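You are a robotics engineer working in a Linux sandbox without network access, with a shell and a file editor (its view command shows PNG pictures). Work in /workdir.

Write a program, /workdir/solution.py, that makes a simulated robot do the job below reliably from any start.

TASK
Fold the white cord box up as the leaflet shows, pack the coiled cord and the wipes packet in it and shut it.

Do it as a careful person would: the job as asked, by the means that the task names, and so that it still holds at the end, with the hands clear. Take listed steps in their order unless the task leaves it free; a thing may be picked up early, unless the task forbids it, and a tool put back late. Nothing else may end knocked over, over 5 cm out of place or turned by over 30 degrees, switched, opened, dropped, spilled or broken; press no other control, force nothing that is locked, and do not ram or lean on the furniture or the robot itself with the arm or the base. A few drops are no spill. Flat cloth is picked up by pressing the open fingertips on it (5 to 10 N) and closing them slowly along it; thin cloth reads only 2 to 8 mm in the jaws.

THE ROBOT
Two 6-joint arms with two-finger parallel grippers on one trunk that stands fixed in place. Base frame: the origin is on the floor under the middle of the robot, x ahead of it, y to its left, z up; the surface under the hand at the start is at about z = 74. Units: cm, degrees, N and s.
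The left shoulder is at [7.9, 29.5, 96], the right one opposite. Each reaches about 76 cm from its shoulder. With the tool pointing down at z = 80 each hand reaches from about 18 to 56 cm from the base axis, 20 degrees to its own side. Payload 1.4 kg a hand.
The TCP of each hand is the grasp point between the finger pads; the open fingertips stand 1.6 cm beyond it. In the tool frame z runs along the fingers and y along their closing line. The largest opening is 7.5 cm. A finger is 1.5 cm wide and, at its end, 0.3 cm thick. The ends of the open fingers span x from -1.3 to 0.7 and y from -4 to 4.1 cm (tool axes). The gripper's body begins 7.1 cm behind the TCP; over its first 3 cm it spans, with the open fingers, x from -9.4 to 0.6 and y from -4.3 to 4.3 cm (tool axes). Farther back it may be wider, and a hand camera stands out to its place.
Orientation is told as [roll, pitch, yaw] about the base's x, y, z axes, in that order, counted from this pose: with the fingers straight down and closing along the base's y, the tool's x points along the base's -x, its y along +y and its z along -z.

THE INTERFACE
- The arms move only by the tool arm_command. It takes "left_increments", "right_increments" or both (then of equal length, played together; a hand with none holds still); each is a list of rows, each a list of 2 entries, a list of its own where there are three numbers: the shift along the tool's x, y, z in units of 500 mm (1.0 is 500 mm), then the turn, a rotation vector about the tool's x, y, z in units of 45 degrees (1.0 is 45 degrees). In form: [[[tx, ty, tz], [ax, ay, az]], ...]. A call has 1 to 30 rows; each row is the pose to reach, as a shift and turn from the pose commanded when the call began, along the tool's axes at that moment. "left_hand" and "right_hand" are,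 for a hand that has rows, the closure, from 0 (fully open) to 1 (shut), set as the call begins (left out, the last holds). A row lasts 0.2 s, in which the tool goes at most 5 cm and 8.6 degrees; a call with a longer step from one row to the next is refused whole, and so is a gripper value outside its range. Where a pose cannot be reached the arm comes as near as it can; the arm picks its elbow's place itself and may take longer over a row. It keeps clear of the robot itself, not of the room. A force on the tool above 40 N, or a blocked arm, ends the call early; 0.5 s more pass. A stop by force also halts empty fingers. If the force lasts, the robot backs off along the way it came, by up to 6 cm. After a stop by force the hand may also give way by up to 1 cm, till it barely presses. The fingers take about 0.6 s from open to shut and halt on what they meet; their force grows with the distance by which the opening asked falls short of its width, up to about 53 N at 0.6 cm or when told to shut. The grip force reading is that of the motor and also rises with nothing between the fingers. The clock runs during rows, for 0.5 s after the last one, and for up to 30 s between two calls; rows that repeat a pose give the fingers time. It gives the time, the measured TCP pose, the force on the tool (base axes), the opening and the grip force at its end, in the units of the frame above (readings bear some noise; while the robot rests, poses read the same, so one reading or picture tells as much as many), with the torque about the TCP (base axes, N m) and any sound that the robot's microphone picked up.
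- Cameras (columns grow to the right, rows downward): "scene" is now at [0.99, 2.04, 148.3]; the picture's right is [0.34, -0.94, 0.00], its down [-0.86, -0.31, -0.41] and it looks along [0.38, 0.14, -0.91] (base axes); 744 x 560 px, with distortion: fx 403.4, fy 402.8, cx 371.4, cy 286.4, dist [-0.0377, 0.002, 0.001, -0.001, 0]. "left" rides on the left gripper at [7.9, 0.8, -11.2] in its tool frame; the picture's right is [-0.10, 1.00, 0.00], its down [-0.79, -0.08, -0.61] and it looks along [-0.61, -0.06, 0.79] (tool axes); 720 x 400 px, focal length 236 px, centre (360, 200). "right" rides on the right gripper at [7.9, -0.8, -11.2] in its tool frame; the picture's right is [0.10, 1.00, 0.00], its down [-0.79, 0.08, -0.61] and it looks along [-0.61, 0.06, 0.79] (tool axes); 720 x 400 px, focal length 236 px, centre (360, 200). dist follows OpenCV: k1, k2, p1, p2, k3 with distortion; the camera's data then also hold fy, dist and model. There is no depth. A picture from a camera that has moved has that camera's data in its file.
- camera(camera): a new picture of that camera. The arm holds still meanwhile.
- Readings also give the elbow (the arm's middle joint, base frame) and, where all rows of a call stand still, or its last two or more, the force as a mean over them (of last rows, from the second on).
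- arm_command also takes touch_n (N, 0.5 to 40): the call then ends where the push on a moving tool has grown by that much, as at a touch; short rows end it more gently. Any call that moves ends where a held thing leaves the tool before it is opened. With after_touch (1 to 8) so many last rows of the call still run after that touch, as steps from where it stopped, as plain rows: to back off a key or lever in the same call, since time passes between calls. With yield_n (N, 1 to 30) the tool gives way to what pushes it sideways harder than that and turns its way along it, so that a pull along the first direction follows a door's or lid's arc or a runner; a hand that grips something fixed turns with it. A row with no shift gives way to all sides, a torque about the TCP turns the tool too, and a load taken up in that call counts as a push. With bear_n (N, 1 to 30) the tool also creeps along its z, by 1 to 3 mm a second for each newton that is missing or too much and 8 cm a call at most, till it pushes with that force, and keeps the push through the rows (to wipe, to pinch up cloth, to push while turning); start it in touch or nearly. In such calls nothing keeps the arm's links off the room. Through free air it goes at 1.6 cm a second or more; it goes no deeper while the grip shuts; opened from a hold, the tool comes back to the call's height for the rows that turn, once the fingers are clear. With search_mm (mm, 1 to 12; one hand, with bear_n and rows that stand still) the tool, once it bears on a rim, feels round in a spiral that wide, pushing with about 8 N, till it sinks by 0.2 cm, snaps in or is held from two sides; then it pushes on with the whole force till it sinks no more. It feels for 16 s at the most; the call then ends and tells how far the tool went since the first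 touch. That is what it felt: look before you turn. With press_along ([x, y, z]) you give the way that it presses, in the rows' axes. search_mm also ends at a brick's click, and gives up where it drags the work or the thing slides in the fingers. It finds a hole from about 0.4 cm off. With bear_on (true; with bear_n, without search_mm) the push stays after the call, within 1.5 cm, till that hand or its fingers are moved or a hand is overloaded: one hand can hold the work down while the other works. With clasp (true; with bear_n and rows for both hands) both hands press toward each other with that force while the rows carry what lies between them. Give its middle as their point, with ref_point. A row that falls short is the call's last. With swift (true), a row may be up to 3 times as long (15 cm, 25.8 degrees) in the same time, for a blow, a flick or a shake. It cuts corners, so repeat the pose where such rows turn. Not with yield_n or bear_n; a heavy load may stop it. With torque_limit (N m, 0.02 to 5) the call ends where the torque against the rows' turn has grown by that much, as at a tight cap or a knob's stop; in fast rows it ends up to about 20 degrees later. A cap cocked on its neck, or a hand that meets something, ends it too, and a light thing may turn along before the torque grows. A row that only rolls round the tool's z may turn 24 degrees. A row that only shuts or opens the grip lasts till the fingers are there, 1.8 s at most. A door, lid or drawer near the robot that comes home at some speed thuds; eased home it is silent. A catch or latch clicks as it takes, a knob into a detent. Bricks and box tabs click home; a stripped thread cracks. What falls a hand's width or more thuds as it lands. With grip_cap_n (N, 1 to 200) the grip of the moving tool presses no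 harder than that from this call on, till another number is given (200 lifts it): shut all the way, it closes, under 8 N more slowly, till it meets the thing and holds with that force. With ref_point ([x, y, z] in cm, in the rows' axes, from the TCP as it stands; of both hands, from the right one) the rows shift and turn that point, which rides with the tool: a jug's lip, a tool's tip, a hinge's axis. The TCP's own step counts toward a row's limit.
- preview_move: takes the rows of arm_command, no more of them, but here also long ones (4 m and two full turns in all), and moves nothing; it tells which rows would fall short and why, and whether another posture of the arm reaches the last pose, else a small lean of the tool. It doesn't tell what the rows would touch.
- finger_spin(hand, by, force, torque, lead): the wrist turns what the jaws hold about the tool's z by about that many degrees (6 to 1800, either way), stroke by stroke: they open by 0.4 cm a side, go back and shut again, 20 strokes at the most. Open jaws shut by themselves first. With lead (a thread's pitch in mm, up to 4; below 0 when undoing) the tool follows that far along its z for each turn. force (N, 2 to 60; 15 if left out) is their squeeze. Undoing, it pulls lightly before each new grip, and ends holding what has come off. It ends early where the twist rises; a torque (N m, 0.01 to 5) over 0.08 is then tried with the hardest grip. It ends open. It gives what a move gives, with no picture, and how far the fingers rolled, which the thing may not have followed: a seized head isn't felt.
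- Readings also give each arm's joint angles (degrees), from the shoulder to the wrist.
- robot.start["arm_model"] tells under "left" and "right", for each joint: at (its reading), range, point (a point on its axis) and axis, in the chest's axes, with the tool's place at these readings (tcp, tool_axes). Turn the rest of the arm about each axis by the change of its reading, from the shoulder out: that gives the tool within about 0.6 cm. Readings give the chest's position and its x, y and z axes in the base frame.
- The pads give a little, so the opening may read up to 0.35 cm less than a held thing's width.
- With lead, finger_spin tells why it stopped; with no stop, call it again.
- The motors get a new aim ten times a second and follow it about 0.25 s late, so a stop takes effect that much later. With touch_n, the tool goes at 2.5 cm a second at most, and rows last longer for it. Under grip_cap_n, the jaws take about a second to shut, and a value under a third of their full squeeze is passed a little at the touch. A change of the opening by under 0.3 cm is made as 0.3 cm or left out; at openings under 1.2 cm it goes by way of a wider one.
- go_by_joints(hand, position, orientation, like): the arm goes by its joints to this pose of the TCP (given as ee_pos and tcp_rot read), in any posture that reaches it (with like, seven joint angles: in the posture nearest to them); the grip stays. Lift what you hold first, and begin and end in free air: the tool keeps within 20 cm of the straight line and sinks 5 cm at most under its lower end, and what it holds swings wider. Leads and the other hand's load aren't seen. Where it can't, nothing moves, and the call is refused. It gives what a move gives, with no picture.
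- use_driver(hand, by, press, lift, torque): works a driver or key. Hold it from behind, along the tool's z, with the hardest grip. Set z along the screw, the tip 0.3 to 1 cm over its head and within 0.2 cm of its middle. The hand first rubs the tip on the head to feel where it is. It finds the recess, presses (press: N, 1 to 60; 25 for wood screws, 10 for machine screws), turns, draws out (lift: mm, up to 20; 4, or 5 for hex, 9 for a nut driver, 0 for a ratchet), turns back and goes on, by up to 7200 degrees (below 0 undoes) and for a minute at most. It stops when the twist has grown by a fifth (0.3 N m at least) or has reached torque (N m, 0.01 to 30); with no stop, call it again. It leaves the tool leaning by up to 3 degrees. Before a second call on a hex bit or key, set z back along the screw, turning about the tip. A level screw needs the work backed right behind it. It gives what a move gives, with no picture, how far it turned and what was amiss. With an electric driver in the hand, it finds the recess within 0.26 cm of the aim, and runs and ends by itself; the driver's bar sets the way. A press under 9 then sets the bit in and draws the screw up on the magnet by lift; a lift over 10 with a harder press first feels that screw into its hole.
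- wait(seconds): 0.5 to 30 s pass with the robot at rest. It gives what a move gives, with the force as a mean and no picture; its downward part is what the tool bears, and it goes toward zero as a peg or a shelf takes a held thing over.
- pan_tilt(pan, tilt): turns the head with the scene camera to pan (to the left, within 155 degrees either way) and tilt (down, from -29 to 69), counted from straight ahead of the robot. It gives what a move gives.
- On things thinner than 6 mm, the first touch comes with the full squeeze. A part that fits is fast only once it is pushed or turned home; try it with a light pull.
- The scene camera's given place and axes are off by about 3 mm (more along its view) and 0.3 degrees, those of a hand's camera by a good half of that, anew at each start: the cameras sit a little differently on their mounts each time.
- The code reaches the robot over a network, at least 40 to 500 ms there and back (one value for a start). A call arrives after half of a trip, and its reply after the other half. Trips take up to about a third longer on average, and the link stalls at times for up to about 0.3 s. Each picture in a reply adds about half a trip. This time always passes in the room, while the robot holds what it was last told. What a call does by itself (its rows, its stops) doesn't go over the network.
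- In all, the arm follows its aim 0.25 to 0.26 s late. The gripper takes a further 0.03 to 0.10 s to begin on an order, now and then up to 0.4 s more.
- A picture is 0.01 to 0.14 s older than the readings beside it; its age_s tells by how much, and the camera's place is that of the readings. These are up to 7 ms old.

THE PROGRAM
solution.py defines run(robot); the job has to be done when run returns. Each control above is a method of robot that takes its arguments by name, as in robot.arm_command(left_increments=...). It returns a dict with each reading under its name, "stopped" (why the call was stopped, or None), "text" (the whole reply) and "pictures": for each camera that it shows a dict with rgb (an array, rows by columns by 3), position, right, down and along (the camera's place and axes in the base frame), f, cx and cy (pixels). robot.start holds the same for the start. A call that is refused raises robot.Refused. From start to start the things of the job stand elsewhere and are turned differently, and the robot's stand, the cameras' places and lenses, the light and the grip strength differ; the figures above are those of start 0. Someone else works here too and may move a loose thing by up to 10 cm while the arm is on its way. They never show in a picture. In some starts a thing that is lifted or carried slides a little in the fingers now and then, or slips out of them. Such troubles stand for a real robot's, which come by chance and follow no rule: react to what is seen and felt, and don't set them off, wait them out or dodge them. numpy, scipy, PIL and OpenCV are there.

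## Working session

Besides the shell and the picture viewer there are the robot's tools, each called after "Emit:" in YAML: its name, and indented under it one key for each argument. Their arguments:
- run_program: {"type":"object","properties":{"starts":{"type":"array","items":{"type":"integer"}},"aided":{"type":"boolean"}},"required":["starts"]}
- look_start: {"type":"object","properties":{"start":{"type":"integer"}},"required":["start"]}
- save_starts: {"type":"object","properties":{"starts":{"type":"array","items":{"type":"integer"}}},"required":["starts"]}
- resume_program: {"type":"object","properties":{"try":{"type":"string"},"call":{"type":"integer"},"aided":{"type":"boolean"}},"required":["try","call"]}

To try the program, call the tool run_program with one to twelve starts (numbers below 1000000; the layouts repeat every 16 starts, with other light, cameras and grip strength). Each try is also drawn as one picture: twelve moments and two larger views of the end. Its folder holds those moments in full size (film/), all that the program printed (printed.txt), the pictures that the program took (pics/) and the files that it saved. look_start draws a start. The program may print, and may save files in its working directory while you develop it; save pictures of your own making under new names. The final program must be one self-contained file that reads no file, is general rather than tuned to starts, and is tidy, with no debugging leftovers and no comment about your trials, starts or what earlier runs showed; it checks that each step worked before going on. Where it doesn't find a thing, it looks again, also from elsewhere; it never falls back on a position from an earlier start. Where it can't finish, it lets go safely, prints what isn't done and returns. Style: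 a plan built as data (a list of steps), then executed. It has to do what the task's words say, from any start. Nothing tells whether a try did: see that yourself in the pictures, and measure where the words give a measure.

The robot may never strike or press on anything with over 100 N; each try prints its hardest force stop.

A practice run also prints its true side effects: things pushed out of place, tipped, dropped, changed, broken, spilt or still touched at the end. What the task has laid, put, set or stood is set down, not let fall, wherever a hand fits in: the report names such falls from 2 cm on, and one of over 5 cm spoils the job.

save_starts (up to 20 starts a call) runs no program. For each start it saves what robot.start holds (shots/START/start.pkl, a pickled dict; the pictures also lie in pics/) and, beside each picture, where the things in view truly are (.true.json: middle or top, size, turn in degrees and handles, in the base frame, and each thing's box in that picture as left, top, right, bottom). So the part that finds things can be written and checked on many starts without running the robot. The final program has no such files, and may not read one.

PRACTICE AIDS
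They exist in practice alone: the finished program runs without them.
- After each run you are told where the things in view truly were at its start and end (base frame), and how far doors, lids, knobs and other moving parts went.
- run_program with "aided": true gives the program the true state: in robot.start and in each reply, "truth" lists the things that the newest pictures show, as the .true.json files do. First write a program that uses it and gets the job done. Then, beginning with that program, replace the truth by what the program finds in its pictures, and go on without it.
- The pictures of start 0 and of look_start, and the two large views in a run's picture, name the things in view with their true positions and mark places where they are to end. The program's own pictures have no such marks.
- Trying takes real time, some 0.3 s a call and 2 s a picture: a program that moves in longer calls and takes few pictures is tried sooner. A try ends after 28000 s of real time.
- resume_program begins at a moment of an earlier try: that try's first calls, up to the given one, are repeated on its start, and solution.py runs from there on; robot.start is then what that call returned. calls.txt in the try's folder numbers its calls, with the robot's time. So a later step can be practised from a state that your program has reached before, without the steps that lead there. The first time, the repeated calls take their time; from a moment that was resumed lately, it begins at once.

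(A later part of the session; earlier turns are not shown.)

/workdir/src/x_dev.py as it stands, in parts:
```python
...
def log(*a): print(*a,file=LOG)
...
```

Emit:
run_program:
  starts: [0,6,9,1]
  aided: true

```text
start 0: the program ran to its end; ended at 208 s after 138 calls; force stops 0; side effects: none; picture: runs/059_start0/film.png
truly, at the start (base frame, cm): white cord box middle [41.3, 10.5, 74.1], turned -25.0 degrees; coiled cord middle [23.4, 23.4, 74.8], turned -84.0 degrees; white cord box inside top [41.4, 10.6, 74.3], turned -25.0 degrees; wipes packet middle [29.8, -12.3, 74.8], turned -50.0 degrees; white cord box inner wall middle [35.4, -2.2, 74.1], turned to 0.0 degrees (shut 90.0, open 0.0); white cord box wall top middle [36.5, 0.2, 74.1], turned to -0.0 degrees (shut 90.0, open 0.0); white cord box left back ear middle [35.2, 22.8, 74.1], turned to 0.0 degrees (shut 90.0, open 0.0); white cord box left front ear middle [27.8, 7.0, 74.1], turned to -0.0 degrees (shut 90.0, open 0.0); white cord box front wall middle [37.7, 2.7, 74.1], turned to -0.0 degrees (shut 90.0, open 0.0); white cord box left side middle [31.5, 15.0, 74.1], turned to -0.0 degrees (shut 90.0, open 0.0); white cord box left lid wing middle [39.7, 30.0, 74.1], turned to 0.0 degrees (shut 90.0, open 0.0); white cord box back wall middle [44.9, 18.3, 74.1], turned to -0.0 degrees (shut 90.0, open 0.0); white cord box lid middle [48.3, 25.7, 74.1], turned to -0.0 degrees (shut 90.0, open 0.0); white cord box right front ear middle [47.3, -2.1, 74.1], turned to -0.0 degrees (shut 90.0, open 0.0); white cord box lid flap middle [51.6, 32.6, 74.1], turned to 0.0 degrees (shut 90.0, open 0.0); white cord box right back ear middle [54.7, 13.7, 74.1], turned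 to 0.0 degrees (shut 90.0, open 0.0)
truly, at the end (base frame, cm): white cord box middle [41.5, 12.0, 74.2], turned -33.0 degrees; coiled cord middle [38.1, 42.7, 74.8], turned -94.0 degrees; white cord box inside top [41.6, 12.1, 74.3], turned -33.0 degrees; wipes packet middle [51.7, -20.8, 74.8], turned 0.0 degrees; orange patch cord middle [29.3, -41.0, 74.2]; orange plug middle [42.9, -38.6, 74.5], turned -90.0 degrees; white cord box left back ear middle [37.1, 25.0, 74.2], turned to 0.2 degrees (shut 90.0, open 0.0); white cord box left lid wing middle [42.6, 31.5, 74.2], turned to 0.0 degrees (shut 90.0, open 0.0); orange plug middle [42.9, -43.4, 74.5], turned -90.0 degrees; blue patch cord middle [28.9, -50.4, 74.2]; blue plug middle [42.5, -48.0, 74.5], turned -90.0 degrees; white cord box left side middle [32.5, 17.8, 74.2], turned to 0.0 degrees (shut 90.0, open 0.0); blue plug middle [42.5, -52.8, 74.5], turned -90.0 degrees; white cord box lid middle [50.6, 26.1, 74.2], turned to 0.0 degrees (shut 90.0, open 0.0); white cord box back wall middle [46.2, 19.3, 74.2], turned to 0.0 degrees (shut 90.0, open 0.0); white cord box left front ear middle [27.7, 10.4, 74.2], turned to 0.0 degrees (shut 90.0, open 0.0)
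truly, parts that move: white cord box inner wall turns from 90 (shut) to 0 (open) degrees: 0 at the start, 0 to 0 on the way, 0 at the end; white cord box wall top turns from 90 (shut) to 0 (open) degrees: -0 at the start, -0 to -0 on the way, -0 at the end; white cord box left back ear turns from 90 (shut) to 0 (open) degrees: 0 at the start, 0 to 0.2 on the way, 0.2 at the end; white cord box left front ear turns from 90 (shut) to 0 (open) degrees: -0 at the start, -0 to -0 on the way, 0 at the end; white cord box front wall turns from 90 (shut) to 0 (open) degrees: -0 at the start, -0 to 0.1 on the way, -0 at the end; white cord box left side turns from 90 (shut) to 0 (open) degrees: -0 at the start, -0 to -0 on the way, 0 at the end; white cord box left lid wing turns from 90 (shut) to 0 (open) degrees: 0 at the start, 0 to 0 on the way, 0 at the end; white cord box back wall turns from 90 (shut) to 0 (open) degrees: -0 at the start, -0 to -0 on the way, 0 at the end
Could not gauge the left hand in steep poses: a move was cut short: left hand out of reach, approached as far as the arm can: row 2 (row 2: the arm would meet the robot's body; short by 0.6 cm and 0.0 degrees).
  at call 122  | 41.5 12.0 74.2 y57.1 t0
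Could not gauge the left hand in steep poses: a move was cut short: left hand out of reach, approached as far as the arm can: row 3 (row 3: the arm would meet the robot's body; short by 0.3 cm and 0.0 degrees).
  at call 130  | 41.5 12.0 74.2 y57.1 t0
Could not gauge the left hand in steep poses: a move was cut short: left hand out of reach, approached as far as the arm can: row 3 (row 3: the arm would meet the robot's body; short by 0.5 cm and 0.0 degrees).
  at call 138  | 41.5 12.0 74.2 y57.1 t0
calls 138  | 41.5 12.0 74.2 y57.1 t0 C(38.1 42.7 74.8 y-94 t0) W(51.7 -20.8 74.8 y0 t0) None

start 6: the program ran to its end; ended at 456 s after 246 calls; force stops 0; side effects: none; picture: runs/059_start6/film.png
truly, at the start (base frame, cm): white cord box middle [44.5, -0.5, 74.1], turned -84.0 degrees; coiled cord middle [49.1, 23.3, 74.8], turned -87.0 degrees; white cord box inside top [44.7, -0.5, 74.3], turned -84.0 degrees; wipes packet middle [49.2, -22.5, 74.8], turned 90.0 degrees; white cord box right front ear middle [36.9, -12.2, 74.1], turned to -0.0 degrees (shut 90.0, open 0.0); white cord box inner wall middle [30.6, -2.1, 74.1], turned to -0.0 degrees (shut 90.0, open 0.0); white cord box wall top middle [33.3, -1.8, 74.1], turned to -0.0 degrees (shut 90.0, open 0.0); white cord box front wall middle [35.9, -1.5, 74.1], turned to -0.0 degrees (shut 90.0, open 0.0); white cord box right side middle [45.7, -11.3, 74.1], turned to 0.0 degrees (shut 90.0, open 0.0); white cord box left front ear middle [34.6, 9.2, 74.1], turned to -0.0 degrees (shut 90.0, open 0.0); white cord box right back ear middle [54.2, -10.3, 74.1], turned to 0.0 degrees (shut 90.0, open 0.0); white cord box left side middle [43.4, 10.2, 74.1], turned to 0.0 degrees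 (shut 90.0, open 0.0); white cord box back wall middle [53.1, 0.4, 74.1], turned to -0.0 degrees (shut 90.0, open 0.0); white cord box left back ear middle [51.9, 11.1, 74.1], turned to 0.0 degrees (shut 90.0, open 0.0); white cord box right lid wing middle [62.5, -8.3, 74.1], turned to 0.0 degrees (shut 90.0, open 0.0); white cord box lid middle [61.1, 1.3, 74.1], turned to -0.0 degrees (shut 90.0, open 0.0)
truly, at the end (base frame, cm): white cord box middle [35.6, -0.8, 74.1], turned -90.0 degrees; coiled cord middle [47.2, 40.9, 74.8], turned -108.0 degrees; white cord box inside top [35.8, -0.8, 74.3], turned -90.0 degrees; wipes packet middle [55.1, -25.2, 74.8], turned 0.0 degrees; orange patch cord middle [44.3, -46.0, 74.2]; white cord box right front ear middle [26.8, -9.7, 76.4], turned to -0.8 degrees (shut 90.0, open 0.0); blue patch cord middle [43.9, -55.4, 74.2]; white cord box right side middle [35.6, -9.6, 76.5], turned to 78.3 degrees (shut 90.0, open 0.0); white cord box left front ear middle [26.8, 10.0, 74.6], turned to -0.0 degrees (shut 90.0, open 0.0); white cord box left side middle [35.6, 10.0, 74.6], turned to 10.0 degrees (shut 90.0, open 0.0); white cord box right back ear middle [44.2, -9.7, 76.4], turned to -0.9 degrees (shut 90.0, open 0.0); white cord box left back ear middle [44.2, 9.9, 74.6], turned to 0.6 degrees (shut 90.0, open 0.0); orange plug middle [57.9, -43.6, 74.5], turned -90.0 degrees; orange plug middle [57.9, -48.4, 74.5], turned -90.0 degrees; blue plug middle [57.5, -53.0, 74.5], turned -90.0 degrees; white cord box right lid wing middle [52.6, -10.4, 74.2], turned to 1.4 degrees (shut 90.0, open 0.0)
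truly, parts that move: white cord box right front ear turns from 90 (shut) to 0 (open) degrees: -0 at the start, -8 to -0 on the way, -0.8 at the end; white cord box inner wall turns from 90 (shut) to 0 (open) degrees: -0 at the start, -0 to -0 on the way, -0 at the end; white cord box wall top turns from 90 (shut) to 0 (open) degrees: -0 at the start, -0 to -0 on the way, -0 at the end; white cord box front wall turns from 90 (shut) to 0 (open) degrees: -0 at the start, -0.1 to -0 on the way, -0.1 at the end; white cord box right side turns from 90 (shut) to 0 (open) degrees: 0 at the start, 0 to 138.4 on the way, 78.3 at the end; white cord box left front ear turns from 90 (shut) to 0 (open) degrees: -0 at the start, -0 to -0 on the way, -0 at the end; white cord box right back ear turns from 90 (shut) to 0 (open) degrees: 0 at the start, -8 to 0 on the way, -0.9 at the end; white cord box left side turns from 90 (shut) to 0 (open) degrees: 0 at the start, -0.2 to 23.1 on the way, 10 at the end
Could not gauge the left hand in steep poses: the hand does not hold the wipes.
  at call 87  | 44.5 -0.5 74.1 y6.1 t0
Could not fold up the left side: the box is not to be seen.
  at call 214 Ls10 Rs78 | 35.6 -0.5 74.1 y0.0 t0
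Could not fold up the left side: the box is not to be seen.
  at call 246 Ls10 Rs78 | 35.6 -0.8 74.1 y0.0 t0
calls 246 Ls10 Rs78 | 35.6 -0.8 74.1 y0.0 t0 C(47.2 40.9 74.8 y-108 t0) W(55.1 -25.2 74.8 y0 t0) None

start 9: the program ran to its end; ended at 223 s after 145 calls; force stops 1, the hardest at 40 N; side effects: none; picture: runs/059_start9/film.png
truly, at the start (base frame, cm): white cord box middle [29.4, 15.6, 74.1], turned -108.0 degrees; coiled cord middle [49.0, 33.3, 74.8], turned -151.0 degrees; white cord box inside top [29.6, 15.5, 74.3], turned -108.0 degrees; wipes packet middle [22.5, -16.3, 74.8], turned -30.0 degrees; white cord box right side middle [26.0, 5.4, 74.1], turned to 0.0 degrees (shut 90.0, open 0.0); white cord box right back ear middle [34.1, 2.7, 74.1], turned to 0.0 degrees (shut 90.0, open 0.0); white cord box right front ear middle [17.6, 8.2, 74.1], turned to -0.0 degrees (shut 90.0, open 0.0); white cord box left front ear middle [24.4, 28.6, 74.1], turned to -0.0 degrees (shut 90.0, open 0.0); white cord box right lid wing middle [42.5, 1.0, 74.1], turned to 0.0 degrees (shut 90.0, open 0.0); white cord box left side middle [32.8, 25.8, 74.1], turned to -0.0 degrees (shut 90.0, open 0.0); white cord box back wall middle [37.6, 12.8, 74.1], turned to -0.0 degrees (shut 90.0, open 0.0); white cord box front wall middle [21.2, 18.3, 74.1], turned to -0.0 degrees (shut 90.0, open 0.0); white cord box left back ear middle [40.9, 23.1, 74.1], turned to 0.0 degrees (shut 90.0, open 0.0); white cord box lid middle [45.3, 10.3, 74.1], turned to -0.0 degrees (shut 90.0, open 0.0); white cord box wall top middle [18.7, 19.1, 74.1], turned to -0.0 degrees (shut 90.0, open 0.0); white cord box inner wall middle [16.1, 20.0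, 74.1], turned to -0.0 degrees (shut 90.0, open 0.0)
truly, at the end (base frame, cm): white cord box middle [33.5, 2.4, 74.2], turned -90.0 degrees; coiled cord middle [47.6, 39.8, 74.8], turned -114.0 degrees; white cord box inside top [33.7, 2.4, 74.3], turned -90.0 degrees; wipes packet middle [52.0, -14.7, 74.8], turned 0.0 degrees; orange patch cord middle [29.3, -31.0, 74.2]; blue patch cord middle [28.9, -40.4, 74.2]; blue plug middle [42.5, -38.0, 74.5], turned -90.0 degrees; orange plug middle [42.9, -33.4, 74.5], turned -90.0 degrees; orange plug middle [42.9, -28.6, 74.5], turned -90.0 degrees; blue plug middle [42.5, -42.8, 74.5], turned -90.0 degrees; teal plug middle [42.9, -47.4, 74.5], turned -90.0 degrees; white cord box left side middle [33.5, 13.1, 74.2], turned to -0.0 degrees (shut 90.0, open 0.0); white cord box left front ear middle [24.7, 13.2, 74.2], turned to 0.2 degrees (shut 90.0, open 0.0); light source middle [56.8, -41.0, 78.6], turned -90.0 degrees; white cord box left back ear middle [42.1, 13.1, 74.2], turned to 0.0 degrees (shut 90.0, open 0.0); white cord box right side middle [33.5, -8.4, 74.2], turned to 0.8 degrees (shut 90.0, open 0.0)
truly, parts that move: white cord box right side turns from 90 (shut) to 0 (open) degrees: 0 at the start, 0 to 0.8 on the way, 0.8 at the end; white cord box right back ear turns from 90 (shut) to 0 (open) degrees: 0 at the start, 0 to 0 on the way, 0 at the end; white cord box right front ear turns from 90 (shut) to 0 (open) degrees: -0 at the start, -0 to -0 on the way, 0 at the end; white cord box left front ear turns from 90 (shut) to 0 (open) degrees: -0 at the start, -0 to 0.2 on the way, 0.2 at the end; white cord box right lid wing turns from 90 (shut) to 0 (open) degrees: 0 at the start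, 0 to 0 on the way, 0 at the end; white cord box left side turns from 90 (shut) to 0 (open) degrees: -0 at the start, -0 to 1 on the way, -0 at the end; white cord box back wall turns from 90 (shut) to 0 (open) degrees: -0 at the start, -0.3 to -0 on the way, 0 at the end; white cord box front wall turns from 90 (shut) to 0 (open) degrees: -0 at the start, -0 to 0.2 on the way, 0.2 at the end
Could not gauge the left hand in steep poses: a move was cut short: stopped in row 9 (left hand): the force on the tool passed its limit at 40 N (the readings are from after the stop); the commanded pose is now the measured one.
  at call 117  | 33.5 2.4 74.2 y0.0 t0
Could not gauge the left hand in steep poses: the left arm cannot reach [35.6  7.2 79.6].
  at call 131  | 33.5 2.4 74.2 y0.0 t0
Could not gauge the left hand in steep poses: the left arm cannot reach [35.6  7.2 79.6].
  at call 145  | 33.5 2.4 74.2 y0.0 t0
calls 145  | 33.5 2.4 74.2 y0.0 t0 C(47.6 39.8 74.8 y-114 t0) W(52.0 -14.7 74.8 y0 t0) None

start 1: the program ran to its end; ended at 134 s after 110 calls; force stops 1, the hardest at 40 N; side effects: none; picture: runs/059_start1/film.png
truly, at the start (base frame, cm): white cord box middle [40.3, -8.0, 74.1], turned -82.0 degrees; coiled cord middle [55.3, 22.2, 74.8], turned 104.0 degrees; white cord box inside top [40.4, -7.9, 74.3], turned -82.0 degrees; wipes packet middle [39.9, -31.7, 74.8], turned -30.0 degrees; white cord box right front ear middle [33.0, -19.8, 74.1], turned to -0.0 degrees (shut 90.0, open 0.0); white cord box left front ear middle [30.0, 1.5, 74.1], turned to -0.0 degrees (shut 90.0, open 0.0); white cord box left side middle [38.7, 2.7, 74.1], turned to 0.0 degrees (shut 90.0, open 0.0); white cord box right side middle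 [41.8, -18.6, 74.1], turned to -0.0 degrees (shut 90.0, open 0.0); white cord box front wall middle [31.7, -9.2, 74.1], turned to -0.0 degrees (shut 90.0, open 0.0); white cord box wall top middle [29.0, -9.5, 74.1], turned to -0.0 degrees (shut 90.0, open 0.0); white cord box inner wall middle [26.4, -9.9, 74.1], turned to -0.0 degrees (shut 90.0, open 0.0); white cord box left back ear middle [47.2, 3.9, 74.1], turned to 0.0 degrees (shut 90.0, open 0.0); white cord box right back ear middle [50.2, -17.4, 74.1], turned to 0.0 degrees (shut 90.0, open 0.0); white cord box back wall middle [48.8, -6.7, 74.1], turned to -0.0 degrees (shut 90.0, open 0.0); white cord box left lid wing middle [55.7, 4.0, 74.1], turned to 0.0 degrees (shut 90.0, open 0.0); orange patch cord middle [39.3, -46.0, 74.2]
truly, at the end (base frame, cm): white cord box middle [40.3, -8.0, 74.1], turned -82.0 degrees; coiled cord middle [45.9, 41.0, 74.8], turned 75.0 degrees; white cord box inside top [40.4, -7.9, 74.3], turned -82.0 degrees; wipes packet middle [39.9, -31.7, 74.8], turned -30.0 degrees; orange patch cord middle [39.3, -46.0, 74.2]; white cord box right front ear middle [33.0, -19.8, 74.1], turned to -0.0 degrees (shut 90.0, open 0.0); white cord box right side middle [41.8, -18.6, 74.1], turned to -0.0 degrees (shut 90.0, open 0.0); blue patch cord middle [38.9, -55.4, 74.2]; orange plug middle [52.9, -43.6, 74.5], turned -90.0 degrees; white cord box inner wall middle [26.4, -9.9, 74.1], turned to -0.0 degrees (shut 90.0, open 0.0); white cord box wall top middle [29.0, -9.5, 74.1], turned to -0.0 degrees (shut 90.0, open 0.0); white cord box front wall middle [31.7, -9.2, 74.1], turned to -0.0 degrees (shut 90.0, open 0.0); orange plug middle [52.9, -48.4, 74.5], turned -90.0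 degrees; white cord box right back ear middle [50.2, -17.4, 74.1], turned to 0.0 degrees (shut 90.0, open 0.0); blue plug middle [52.5, -53.0, 74.5], turned -90.0 degrees; blue plug middle [52.5, -57.8, 74.5], turned -90.0 degrees
truly, parts that move: white cord box right front ear turns from 90 (shut) to 0 (open) degrees: -0 at the start, -0 to -0 on the way, -0 at the end; white cord box left front ear turns from 90 (shut) to 0 (open) degrees: -0 at the start, -0 to -0 on the way, -0 at the end; white cord box left side turns from 90 (shut) to 0 (open) degrees: 0 at the start, 0 to 0 on the way, 0 at the end; white cord box right side turns from 90 (shut) to 0 (open) degrees: -0 at the start, -0 to -0 on the way, -0 at the end; white cord box front wall turns from 90 (shut) to 0 (open) degrees: -0 at the start, -0 to -0 on the way, -0 at the end; white cord box wall top turns from 90 (shut) to 0 (open) degrees: -0 at the start, -0 to -0 on the way, -0 at the end; white cord box inner wall turns from 90 (shut) to 0 (open) degrees: -0 at the start, -0 to -0 on the way, -0 at the end; white cord box left back ear turns from 90 (shut) to 0 (open) degrees: 0 at the start, 0 to 0 on the way, 0 at the end
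Could not gauge the left hand in steep poses: the left arm cannot reach [58. 19. 84.].
Could not let go: the left arm cannot reach [58. 19. 84.].
  at call 71  | 40.3 -8.0 74.1 y7.8 t0
Could not gauge the left hand in steep poses: a move was cut short: stopped in row 2 (left hand): the force on the tool passed its limit at 40 N (the readings are from after the stop); the commanded pose is now the measured one.
  at call 83  | 40.3 -8.0 74.1 y7.8 t0
Could not gauge the left hand in steep poses: the wipes no longer lie there.
  at call 110  | 40.3 -8.0 74.1 y7.8 t0
calls 110  | 40.3 -8.0 74.1 y7.8 t0 C(45.9 41.0 74.8 y75 t0) W(39.9 -31.7 74.8 y-30 t0) None
```

```bash
cd /workdir; cat > lg.sh <<'E'
# lg.sh run from to
awk -v a=$2 -v b=$3 '{n=($1=="STOP"||$1=="SOUND")?$2:$1; if(n~/^[0-9]+$/)c=n+0; if(c>=a&&c<=b)print}' runs/$1/log.txt | sed "s/roll_front_wall/roll/; s/ t0//g; ${4:-s/ C(.*//}" | cut -c1-${W:-190}
E
grep -c . runs/059*/log.txt; grep -h "SIGHT\|====" runs/059_start9/log.txt | cut -c1-110; bash lg.sh 059_start9 108 133
```

```text
runs/059_start0/log.txt:140
runs/059_start1/log.txt:112
runs/059_start6/log.txt:223
runs/059_start9/log.txt:141
==== step 0 find the blank, the cord and the wipes call 0 t 0
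==== end 0 True  | 29.4 15.6 74.1 y-18.5 t0 C(49.0 33.3 74.8 y-151 t0) W(22.5 -16.3 74.8 y-30 t0)
==== step 1 gauge the left hand call 7 t 13
11 SIGHT left [ 0.2 -0.  -1.8] [ 0.06 -0.28 -0.54] after [-0.  0. -0.] [-0. -0. -0.]
14 SIGHT left [ 2.4 -0.7  1.2] [-0.34 -0.23 -0.04] after [-0. -0. -0.] [ 0.01  0.   -0.  ]
17 SIGHT left [-0.8  0.   1.4] [-0.11  0.7  -0.03] after [ 0. -0. -0.] [-0.02  0.04  0.01]
20 SIGHT left [-0.5 -0.8 -2.8] [-0.23  0.11  0.07] after [ 0.1  0.1 -0.1] [-0.    0.05 -0.01]
23 SIGHT left [-0.6 -0.4  1.5] [-0.08  0.23  0.09] after [-0.   0.1  0. ] [ 0.02 -0.    0.01]
26 SIGHT left [0.8 1.3 2.6] [ 0.42  0.1  -0.07] after [-0.1  0.1  0. ] [ 0.02 -0.02 -0.01]
==== end 1 True  | 29.4 15.6 74.1 y-18.5 t0 C(49.0 33.3 74.8 y-151 t0) W(22.5 -16.3 74.8 y-30 t0)
==== step 2 gauge the right hand call 29 t 47
33 SIGHT right [0.7 1.1 0.3] [-0.15 -0.43 -0.22] after [-0.  0. -0.] [-0. -0.  0.]
36 SIGHT right [-2.4 -0.3 -1.5] [-0.39  0.58 -0.19] after [0. 0. 0.] [ 0.    0.   -0.03]
39 SIGHT right [ 0.5  0.3 -1.2] [ 0.15 -0.29  0.11] after [-0.1 -0.1  0. ] [-0.03 -0.01  0.07]
42 SIGHT right [ 0.8 -0.4  1.4] [-0.28 -0.27 -0.  ] after [0.1 0.  0.1] [-0.03 -0.01 -0.03]
45 SIGHT right [ 0.5 -0.3 -1.7] [-0.05 -0.27  0.04] after [-0.   0.1 -0.1] [ 0.02 -0.    0.01]
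48 SIGHT right [-0.7  0.9 -2.7] [ 0.29 -0.28 -0.03] after [ 0. -0.  0.] [ 0.03 -0.02  0.02]
==== end 2 True  | 29.4 15.6 74.1 y-18.5 t0 C(49.0 33.3 74.8 y-151 t0) W(22.5 -16.3 74.8 y-30 t0)
==== step 3 gauge the left hand in steep poses call 51 t 88
==== end 3 False  | 33.5 2.4 74.2 y0.0 t0 C(47.6 39.8 74.8 y-114 t0) W(52.0 -14.7 74.8 y0 t0)
==== step 3 gauge the left hand in steep poses call 117 t 241
122 SIGHT left [ 2.  -1.7  1.9] [-0.81 -0.58  0.28] after [-0.2  0.   0. ] [ 0.02 -0.05 -0.06]
125 SIGHT left [-0.7  0.7  0.6] [0.2  0.28 0.08] after [0.  0.  0.1] [-0.    0.03  0.04]
128 SIGHT left [0.3 0.7 2.2] [ 0.01  0.24 -0.04] after [0.3 0.4 0. ] [-0.02  0.05 -0.03]
==== end 3 False  | 33.5 2.4 74.2 y0.0 t0 C(47.6 39.8 74.8 y-114 t0) W(52.0 -14.7 74.8 y0 t0)
==== step 3 gauge the left hand in steep poses call 131 t 274
136 SIGHT left [ 2.2 -1.6  2.1] [-0.95 -0.54  0.36] after [-0.1  0.   0. ] [-0.08 -0.02  0.01]
139 SIGHT left [-0.9  1.2  1.4] [0.31 0.23 0.04] after [-0.  -0.1  0.1] [-0.01  0.    0.03]
142 SIGHT left [0.2 0.5 2.3] [ 0.02  0.33 -0.01] after [ 0.3  0.4 -0. ] [-0.    0.06 -0.02]
==== end 3 False  | 33.5 2.4 74.2 y0.0 t0 C(47.6 39.8 74.8 y-114 t0) W(52.0 -14.7 74.8 y0 t0)
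108 arrange:1318>aside>rise:928  l(4.5 14.2 8.0) e(0.5 -0.0 0.0) p(0 0 0) w0.00 |  | 33.5 2.4 74.2 y0.0
109 arrange:1318>aside>rise:928  r(4.4 14.0 8.0) e(0.4 -0.2 0.0) p(0 0 0) w0.00 |  | 33.5 2.4 74.2 y0.0
110 arrange:1318>aside:941  l(-2.9 32.9 24.6) e(0.1 0.1 0.3) p(0 0 0) w0.00 r(-2.4 37.1 24.4) e(0.6 -0.1 0.1) p(0 0 0) w0.00 |  | 33.5 2.4 74.2 y0.0
111 LOC 33.3 2.0 y-0.1  ||  | 33.5 2.4 74.2 y0.0
112 LOC 33.3 2.0 y-0.1  ||  | 33.5 2.4 74.2 y0.0
   STOP 113 stopped in row 9 (left hand): the force on the tool passed its limit at 40 N (the readings are from after the stop); the commanded pose is now the mea
113 sight_hand:1292  l(-0.2 12.5 3.5) e(-0.9 0.5 -0.5) p(0 0 0) w7.50 |  | 33.5 2.4 74.2 y0.0
## Could not gauge the left hand in steep poses: a move was cut short: stopped in row 9 (left hand): the force on the tool passed its limit at 40 N (the readings are from after the stop); th
114 let_go:1471  l(-0.5 12.5 3.5) e(-0.3 0.1 -0.0) p(0 0 0) w7.50 |  | 33.5 2.4 74.2 y0.0
115 let_go:1472>withdraw:933  l(0.3 18.2 7.6) e(0.3 0.1 -0.1) p(0 0 0) w7.50 |  | 33.5 2.4 74.2 y0.0
116 let_go:1473>aside>rise:928  l(-0.1 18.3 8.0) e(-0.1 0.2 -0.0) p(0 0 0) w7.50 |  | 33.5 2.4 74.2 y0.0
117 let_go:1473>aside:941  l(-2.8 32.2 24.8) e(0.5 -0.8 0.4) p(0 0 0) w7.50 r(-3.2 37.1 24.3) e(0.1 0.0 -0.1) p(0 0 0) w0.00 |  | 33.5 2.4 74.2 y0.0
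==== end 3 False  | 33.5 2.4 74.2 y0.0
##   at call 117  | 33.5 2.4 74.2 y0.0
==== step 3 gauge the left hand in steep poses call 117 t 241
118 LOC 33.3 2.0 y-0.1  ||  | 33.5 2.4 74.2 y0.0
119 LOC 33.3 2.0 y-0.1  ||  | 33.5 2.4 74.2 y0.0
120 sight_hand:1292  l(-1.0 12.9 3.3) e(-1.7 0.9 -0.7) p(0 0 0) w7.50 |  | 33.5 2.4 74.2 y0.0
122 SIGHT left [ 2.  -1.7  1.9] [-0.81 -0.58  0.28] after [-0.2  0.   0. ] [ 0.02 -0.05 -0.06]
123 sight_hand:1292  l(2.0 6.8 3.7) e(-0.7 -0.2 -0.3) p(0 0 0) w7.50 |  | 33.5 2.4 74.2 y0.0
125 SIGHT left [-0.7  0.7  0.6] [0.2  0.28 0.08] after [0.  0.  0.1] [-0.    0.03  0.04]
126 sight_hand:1292  l(2.1 5.4 3.6) e(-0.6 0.4 -0.4) p(0 0 0) w7.50 |  | 33.5 2.4 74.2 y0.0
128 SIGHT left [0.3 0.7 2.2] [ 0.01  0.24 -0.04] after [0.3 0.4 0. ] [-0.02  0.05 -0.03]
## Could not gauge the left hand in steep poses: the left arm cannot reach [35.6  7.2 79.6].
129 let_go:1471  l(2.2 5.2 3.6) e(-0.0 0.0 -0.0) p(0 0 0) w7.50 |  | 33.5 2.4 74.2 y0.0
130 let_go:1472>withdraw:933  l(2.2 5.0 10.3) e(-0.1 0.0 -0.3) p(0 0 0) w7.50 |  | 33.5 2.4 74.2 y0.0
131 let_go:1473>aside:941  l(-3.2 32.9 24.8) e(0.2 -0.1 0.4) p(0 0 0) w7.50 r(-3.3 37.0 24.5) e(-0.0 -0.0 0.2) p(0 0 0) w0.00 |  | 33.5 2.4 74.2 y0.0
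==== end 3 False  | 33.5 2.4 74.2 y0.0
##   at call 131  | 33.5 2.4 74.2 y0.0
==== step 3 gauge the left hand in steep poses call 131 t 274
132 LOC 33.3 2.0 y-0.1  ||  | 33.5 2.4 74.2 y0.0
133 LOC 33.3 2.0 y-0.1  ||  | 33.5 2.4 74.2 y0.0
```

```bash
cd /workdir; bash lg.sh 059_start1 50 110 's/zzz//'; grep -h "SIGHT" runs/059_start1/log.txt | cut -c1-110
```

```text
50 LOC 40.7 -7.9 y8.2  ||  | 40.3 -8.0 74.1 y7.5 C(55.3 22.2 74.8 y104) W(39.9 -31.7 74.8 y-30)
51 arrange:1308>clear_away>pick_up:1404  l(21.1 23.8 7.4) e(0.8 -0.3 0.1) p(0 0 0) w4.00 |  | 40.3 -8.0 74.1 y7.9 C(55.3 22.2 74.8 y104) W(39.9 -31.7 74.8 y-30)
53 THING cord 56.5 22.4 y20 ||  40.3 -8.0 74.1 y7.9 C(55.3 22.2 74.8 y104) W(39.9 -31.7 74.8 y-30)
54 arrange:1308>clear_away>pick_up:1412  l(20.1 24.0 3.4) e(-0.6 -0.0 0.1) p(0 0 0) w4.00 |  | 40.3 -8.0 74.1 y7.9 C(55.3 22.2 74.8 y104) W(39.9 -31.7 74.8 y-30)
55 arrange:1308>clear_away>pick_up:1413  l(20.9 24.2 2.6) e(0.2 0.1 -0.7) p(0 0 0) w4.00 |  | 40.3 -8.0 74.1 y7.9 C(55.3 22.2 74.8 y104) W(39.9 -31.7 74.8 y-30)
56 arrange:1308>clear_away>pick_up:1413  l(20.5 23.9 2.8) e(-0.2 -0.1 -0.5) p(0 0 0) w4.00 |  | 40.3 -8.0 74.1 y7.9 C(55.3 22.2 74.8 y104) W(39.9 -31.7 74.8 y-30)
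57 arrange:1308>clear_away>pick_up:1413  l(20.7 24.1 4.0) e(0.1 0.1 0.7) p(0 0 0) w4.00 |  | 40.3 -8.0 74.1 y7.9 C(55.3 22.2 74.8 y104) W(39.9 -31.7 74.8 y-30)
58 arrange:1308>clear_away>pick_up:1413  l(20.9 23.8 4.1) e(0.2 -0.3 0.8) p(0 0 0) w4.00 |  | 40.3 -8.0 74.1 y7.9 C(55.3 22.2 74.8 y104) W(39.9 -31.7 74.8 y-30)
59 arrange:1308>clear_away>pick_up:1413  l(20.2 24.3 1.8) e(-0.4 0.2 -1.5) p(0 0 0) w4.00 |  | 40.3 -8.0 74.1 y7.9 C(55.3 22.2 74.8 y104) W(39.9 -31.7 74.8 y-30)
60 arrange:1308>clear_away>pick_up:1414  l(20.5 24.2 0.8) e(-0.2 0.2 0.5) p(0 0 0) w4.00 |  | 40.3 -8.0 74.1 y7.9 C(55.3 22.2 74.8 y104) W(39.9 -31.7 74.8 y-30)
61 arrange:1308>clear_away>pick_up:1415  l(20.8 24.1 0.7) e(0.2 0.0 0.4) p(0 0 0) w1.36 |  | 40.3 -8.0 74.1 y7.9 C(55.4 22.3 74.8 y102) W(39.9 -31.7 74.8 y-30)
62 arrange:1308>clear_away>pick_up:1415  l(20.8 24.1 0.7) e(0.2 0.0 0.4) p(0 0 0) w1.36 |  | 40.3 -8.0 74.1 y7.9 C(55.4 22.3 74.8 y102) W(39.9 -31.7 74.8 y-30)
## Could not gauge the left hand in steep poses: the left arm cannot reach [58. 19. 84.].
63 let_go:1464  l(20.8 24.1 0.7) e(0.0 0.0 0.0) p(0 0 0) w1.36 |  | 40.3 -8.0 74.1 y7.9
64 let_go:1464  l(20.8 24.1 0.7) e(0.0 0.0 0.0) p(0 0 0) w1.36 |  | 40.3 -8.0 74.1 y7.9
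65 let_go:1465>rise:928  l(20.2 24.2 7.3) e(-0.7 0.2 -0.7) p(0 0 0) w1.36 |  | 40.3 -8.0 74.1 y7.9
66 let_go:1466  l(20.0 24.1 0.7) e(-0.6 0.1 0.4) p(0 0 0) w1.36 |  | 40.3 -8.0 74.1 y7.9
67 let_go:1467>release:1437  l(20.2 24.1 0.8) e(-0.4 0.1 0.5) p(0 0 0) w3.36 |  | 40.3 -8.0 74.1 y7.9
## Could not let go: the left arm cannot reach [58. 19. 84.].
68 let_go:1471  l(20.2 24.1 0.7) e(-0.1 -0.0 -0.0) p(0 0 0) w5.37 |  | 40.3 -8.0 74.1 y7.9
69 let_go:1472>withdraw:933  l(20.0 24.4 7.6) e(0.2 0.1 -0.2) p(0 0 0) w5.37 |  | 40.3 -8.0 74.1 y7.9
70 let_go:1473>aside>rise:928  l(19.9 24.4 7.9) e(0.1 0.1 -0.1) p(0 0 0) w5.37 |  | 40.3 -8.0 74.1 y7.9
71 let_go:1473>aside:941  l(-4.0 44.0 24.6) e(0.5 -0.0 0.2) p(0 0 0) w5.37 r(-14.4 25.2 24.1) e(0.1 -0.0 -0.3) p(0 0 0) w7.51 |  | 40.3 -8.0 74.1 y7.8
==== end 3 False  | 40.3 -8.0 74.1 y7.8 C(55.2 22.4 74.8 y101) W(39.9 -31.7 74.8 y-30)
##   at call 71  | 40.3 -8.0 74.1 y7.8
==== step 3 gauge the left hand in steep poses call 71 t 116
72 LOC 40.7 -7.9 y8.2  ||  | 40.3 -8.0 74.1 y7.8 C(55.2 22.4 74.8 y101) W(39.9 -31.7 74.8 y-30)
73 arrange:1308>clear_away>pick_up:1404  l(20.6 24.0 7.2) e(0.6 -0.4 -0.1) p(0 0 0) w3.97 |  | 40.3 -8.0 74.1 y7.9 C(55.2 22.4 74.8 y101) W(39.9 -31.7 74.8 y-30)
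75 THING cord 56.2 22.7 y19 ||  40.3 -8.0 74.1 y7.9 C(55.2 22.4 74.8 y101) W(39.9 -31.7 74.8 y-30)
76 arrange:1308>clear_away>pick_up:1412  l(19.6 24.4 3.1) e(-0.8 0.0 -0.2) p(0 0 0) w3.97 |  | 40.3 -8.0 74.1 y7.9 C(55.2 22.4 74.8 y101) W(39.9 -31.7 74.8 y-30)
77 arrange:1308>clear_away>pick_up:1413  l(19.1 24.9 1.8) e(-1.2 0.6 -1.5) p(0 0 0) w3.97 |  | 40.3 -8.0 74.1 y7.9 C(55.2 22.4 74.8 y101) W(39.9 -31.7 74.8 y-30)
78 arrange:1308>clear_away>pick_up:1413  l(19.7 24.4 2.4) e(-0.6 0.0 -0.9) p(0 0 0) w3.97 |  | 40.3 -8.0 74.1 y7.9 C(55.2 22.4 74.8 y101) W(39.9 -31.7 74.8 y-30)
79 arrange:1308>clear_away>pick_up:1413  l(19.8 24.7 2.5) e(-0.6 0.3 -0.8) p(0 0 0) w3.97 |  | 40.3 -8.0 74.1 y7.9 C(55.2 22.4 74.8 y101) W(39.9 -31.7 74.8 y-30)
   STOP 80 stopped in row 2 (left hand): the force on the tool passed its limit at 40 N (the readings are from after the stop); the commanded pose is now the mea
80 arrange:1308>clear_away>pick_up:1413  l(19.2 24.8 1.9) e(-1.2 0.4 -1.4) p(0 0 0) w3.97 |  | 40.3 -8.0 74.1 y7.9 C(55.2 22.4 74.8 y101) W(39.9 -31.7 74.8 y-30)
## Could not gauge the left hand in steep poses: a move was cut short: stopped in row 2 (left hand): the force on the tool passed its limit at 40 N (the readings are from after the stop); th
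81 let_go:1471  l(19.6 24.6 2.5) e(0.4 -0.2 0.6) p(0 0 0) w5.97 |  | 40.3 -8.0 74.1 y7.9
82 let_go:1472>withdraw:933  l(17.8 25.3 7.9) e(-1.2 0.4 -0.9) p(0 0 0) w5.97 |  | 40.3 -8.0 74.1 y7.9
83 let_go:1473>aside:941  l(-4.0 43.7 24.4) e(0.5 -0.3 0.1) p(0 0 0) w5.97 r(-14.4 25.3 24.5) e(0.0 0.1 0.2) p(0 0 0) w7.51 |  | 40.3 -8.0 74.1 y7.8
==== end 3 False  | 40.3 -8.0 74.1 y7.8 C(55.2 22.4 74.8 y101) W(39.9 -31.7 74.8 y-30)
##   at call 83  | 40.3 -8.0 74.1 y7.8
==== step 3 gauge the left hand in steep poses call 83 t 138
84 LOC 40.7 -7.9 y8.2  ||  | 40.3 -8.0 74.1 y7.8 C(55.2 22.4 74.8 y101) W(39.9 -31.7 74.8 y-30)
85 arrange:1308>clear_away>pick_up:1404  l(20.4 24.3 6.3) e(0.4 -0.1 -1.0) p(0 0 0) w3.97 |  | 40.3 -8.0 74.1 y7.9 C(55.2 22.4 74.8 y101) W(39.9 -31.7 74.8 y-30)
87 THING cord 56.2 22.7 y18 ||  40.3 -8.0 74.1 y7.9 C(55.2 22.4 74.8 y101) W(39.9 -31.7 74.8 y-30)
88 arrange:1308>clear_away>pick_up:1412  l(19.4 24.7 1.7) e(-0.9 0.3 -1.6) p(0 0 0) w3.97 |  | 40.3 -8.0 74.1 y7.9 C(55.2 22.4 74.8 y101) W(39.9 -31.7 74.8 y-30)
89 arrange:1308>clear_away>pick_up:1413  l(19.5 24.7 2.1) e(-0.8 0.4 -1.2) p(0 0 0) w3.97 |  | 40.3 -8.0 74.1 y7.9 C(55.2 22.4 74.8 y101) W(39.9 -31.7 74.8 y-30)
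90 arrange:1308>clear_away>pick_up:1413  l(18.8 24.8 1.3) e(-1.5 0.5 -2.0) p(0 0 0) w3.97 |  | 40.3 -8.0 74.1 y7.9 C(55.2 22.4 74.8 y101) W(39.9 -31.7 74.8 y-30)
91 arrange:1308>clear_away>pick_up:1413  l(19.1 24.8 1.6) e(-1.2 0.4 -1.7) p(0 0 0) w3.97 |  | 40.3 -8.0 74.1 y7.9 C(55.2 22.4 74.8 y101) W(39.9 -31.7 74.8 y-30)
92 arrange:1308>clear_away>pick_up:1413  l(19.2 24.7 1.6) e(-1.1 0.4 -1.7) p(0 0 0) w3.97 |  | 40.3 -8.0 74.1 y7.9 C(55.2 22.4 74.8 y101) W(39.9 -31.7 74.8 y-30)
93 arrange:1308>clear_away>pick_up:1413  l(19.1 24.8 1.6) e(-1.2 0.4 -1.7) p(0 0 0) w3.97 |  | 40.3 -8.0 74.1 y7.9 C(55.2 22.4 74.8 y101) W(39.9 -31.7 74.8 y-30)
94 arrange:1308>clear_away>pick_up:1414  l(19.8 24.4 0.4) e(-0.5 0.1 0.1) p(0 0 0) w3.97 |  | 40.3 -8.0 74.1 y7.9 C(55.2 22.4 74.8 y101) W(39.9 -31.7 74.8 y-30)
95 arrange:1308>clear_away>pick_up:1415  l(20.6 24.1 1.1) e(0.3 -0.2 0.8) p(0 0 0) w1.22 |  | 40.3 -8.0 74.1 y7.9 C(55.5 22.6 74.8 y94) W(39.9 -31.7 74.8 y-30)
96 arrange:1308>clear_away>pick_up:1415  l(20.6 24.1 1.1) e(0.3 -0.2 0.8) p(0 0 0) w1.22 |  | 40.3 -8.0 74.1 y7.9 C(55.5 22.6 74.8 y94) W(39.9 -31.7 74.8 y-30)
97 clear_away:1395>pick_up>rise:928  l(19.3 24.7 5.8) e(-1.0 0.3 -2.2) p(0 0 0) w1.22 |  | 40.3 -8.0 74.1 y7.9 C(55.0 22.7 80.5 y94 t1) W(39.9 -31.7 74.8 y-30)
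98 arrange:1308>clear_away>put_down:1428  l(11.8 44.2 6.4) e(-0.7 0.2 -0.9) p(0 0 0) w1.19 |  | 40.3 -8.0 74.1 y7.8 C(45.9 41.1 80.0 y77 t2) W(39.9 -31.7 74.8 y-30)
99 arrange:1308>clear_away>put_down:1430  l(12.7 44.0 7.3) e(0.2 -0.0 -0.0) p(0 0 0) w1.19 |  | 40.3 -8.0 74.1 y7.8 C(46.9 41.3 80.8 y74 t2) W(39.9 -31.7 74.8 y-30)
100 arrange:1308>clear_away>put_down:1431  l(11.6 43.9 1.0) e(-0.9 -0.1 0.7) p(0 0 0) w1.19 |  | 40.3 -8.0 74.1 y7.8 C(45.9 41.0 74.8 y75) W(39.9 -31.7 74.8 y-30)
101 clear_away:1396>put_down>release:1437  l(11.6 44.0 1.1) e(-0.9 -0.0 0.8) p(0 0 0) w4.00 |  | 40.3 -8.0 74.1 y7.8 C(45.9 41.0 74.8 y75) W(39.9 -31.7 74.8 y-30)
102 put_down:1432>release>rise:928  l(12.5 43.9 7.3) e(0.0 -0.1 -0.7) p(0 0 0) w4.00 |  | 40.3 -8.0 74.1 y7.8 C(45.9 41.0 74.8 y75) W(39.9 -31.7 74.8 y-30)
103 clear_away:1396>put_down>aside:941  l(-3.9 44.1 24.4) e(0.6 0.0 0.1) p(0 0 0) w4.00 |  | 40.3 -8.0 74.1 y7.8 C(45.9 41.0 74.8 y75) W(39.9 -31.7 74.8 y-30)
104 LOC 40.7 -7.9 y8.2  ||  | 40.3 -8.0 74.1 y7.8 C(45.9 41.0 74.8 y75) W(39.9 -31.7 74.8 y-30)
105 arrange:1308>clear_away>pick_up:1404  r(-3.9 23.6 7.4) e(-0.6 -0.1 -0.1) p(0 0 0) w6.50 |  | 40.3 -8.0 74.1 y7.8 C(45.9 41.0 74.8 y75) W(39.9 -31.7 74.8 y-30)
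107 THING wipes None ||  40.3 -8.0 74.1 y7.8 C(45.9 41.0 74.8 y75) W(39.9 -31.7 74.8 y-30)
## Could not gauge the left hand in steep poses: the wipes no longer lie there.
108 let_go:1471  r(-3.2 23.7 7.4) e(0.1 0.0 0.0) p(0 0 0) w7.51 |  | 40.3 -8.0 74.1 y7.8
109 let_go:1472>withdraw:933  r(-2.9 23.8 14.4) e(0.4 0.1 -0.0) p(0 0 0) w7.51 |  | 40.3 -8.0 74.1 y7.8
110 let_go:1473>aside:941  l(-4.5 44.0 24.6) e(0.0 -0.0 0.2) p(0 0 0) w4.00 r(-14.1 25.2 24.7) e(0.4 -0.1 0.4) p(0 0 0) w7.51 |  | 40.3 -8.0 74.1 y7.8
==== end 3 False  | 40.3 -8.0 74.1 y7.8 C(45.9 41.0 74.8 y75) W(39.9 -31.7 74.8 y-30)
##   at call 110  | 40.3 -8.0 74.1 y7.8
## calls 110  | 40.3 -8.0 74.1 y7.8 C(45.9 41.0 74.8 y75) W(39.9 -31.7 74.8 y-30) None
9 SIGHT left [-2.7  1.6 -1.6] [-0.27  0.77 -0.13] after [-0.  0. -0.] [-0.   -0.   -0.01]
12 SIGHT left [1.4 0.2 0.7] [ 0.02 -0.41  0.07] after [-0.  0. -0.] [ 0.01 -0.01 -0.02]
15 SIGHT left failed
18 SIGHT left [-0.2 -0.2 -0.5] [-0.16 -0.01  0.06] after [-0.  0.  0.] [-0.02  0.01  0.01]
21 SIGHT left [-0.4 -0.6  1.6] [-0.13  0.24  0.08] after [-0.   0.1 -0. ] [ 0.    0.   -0.01]
24 SIGHT left [0.5 0.6 1. ] [0.15 0.01 0.01] after [0. 0. 0.] [-0.    0.02  0.04]
31 SIGHT right [ 0.9  2.6 -3.3] [-0.72 -0.74 -0.18] after [ 0.   0.1 -0. ] [-0.04  0.    0.  ]
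34 SIGHT right [-2.4  0.1 -0.8] [-0.05  0.49  0.12] after [ 0. -0.  0.] [ 0.01  0.01 -0.01]
37 SIGHT right [ 0.7  0.  -1.7] [-0.05 -0.45  0.1 ] after [ 0. -0.  0.] [ 0.   -0.01  0.02]
40 SIGHT right [ 0.6 -0.6  2.4] [-0.16 -0.1   0.09] after [-0.  0.  0.] [-0.01 -0.03  0.02]
43 SIGHT right [ 0.4 -0.3 -1.6] [-0.22 -0.29 -0.06] after [-0.1  0.1  0. ] [-0.06 -0.04 -0.02]
46 SIGHT right [-0.2  1.2 -1.4] [ 0.43 -0.12 -0.06] after [ 0.1  0.1 -0. ] [ 0.05 -0.02 -0.04]
```

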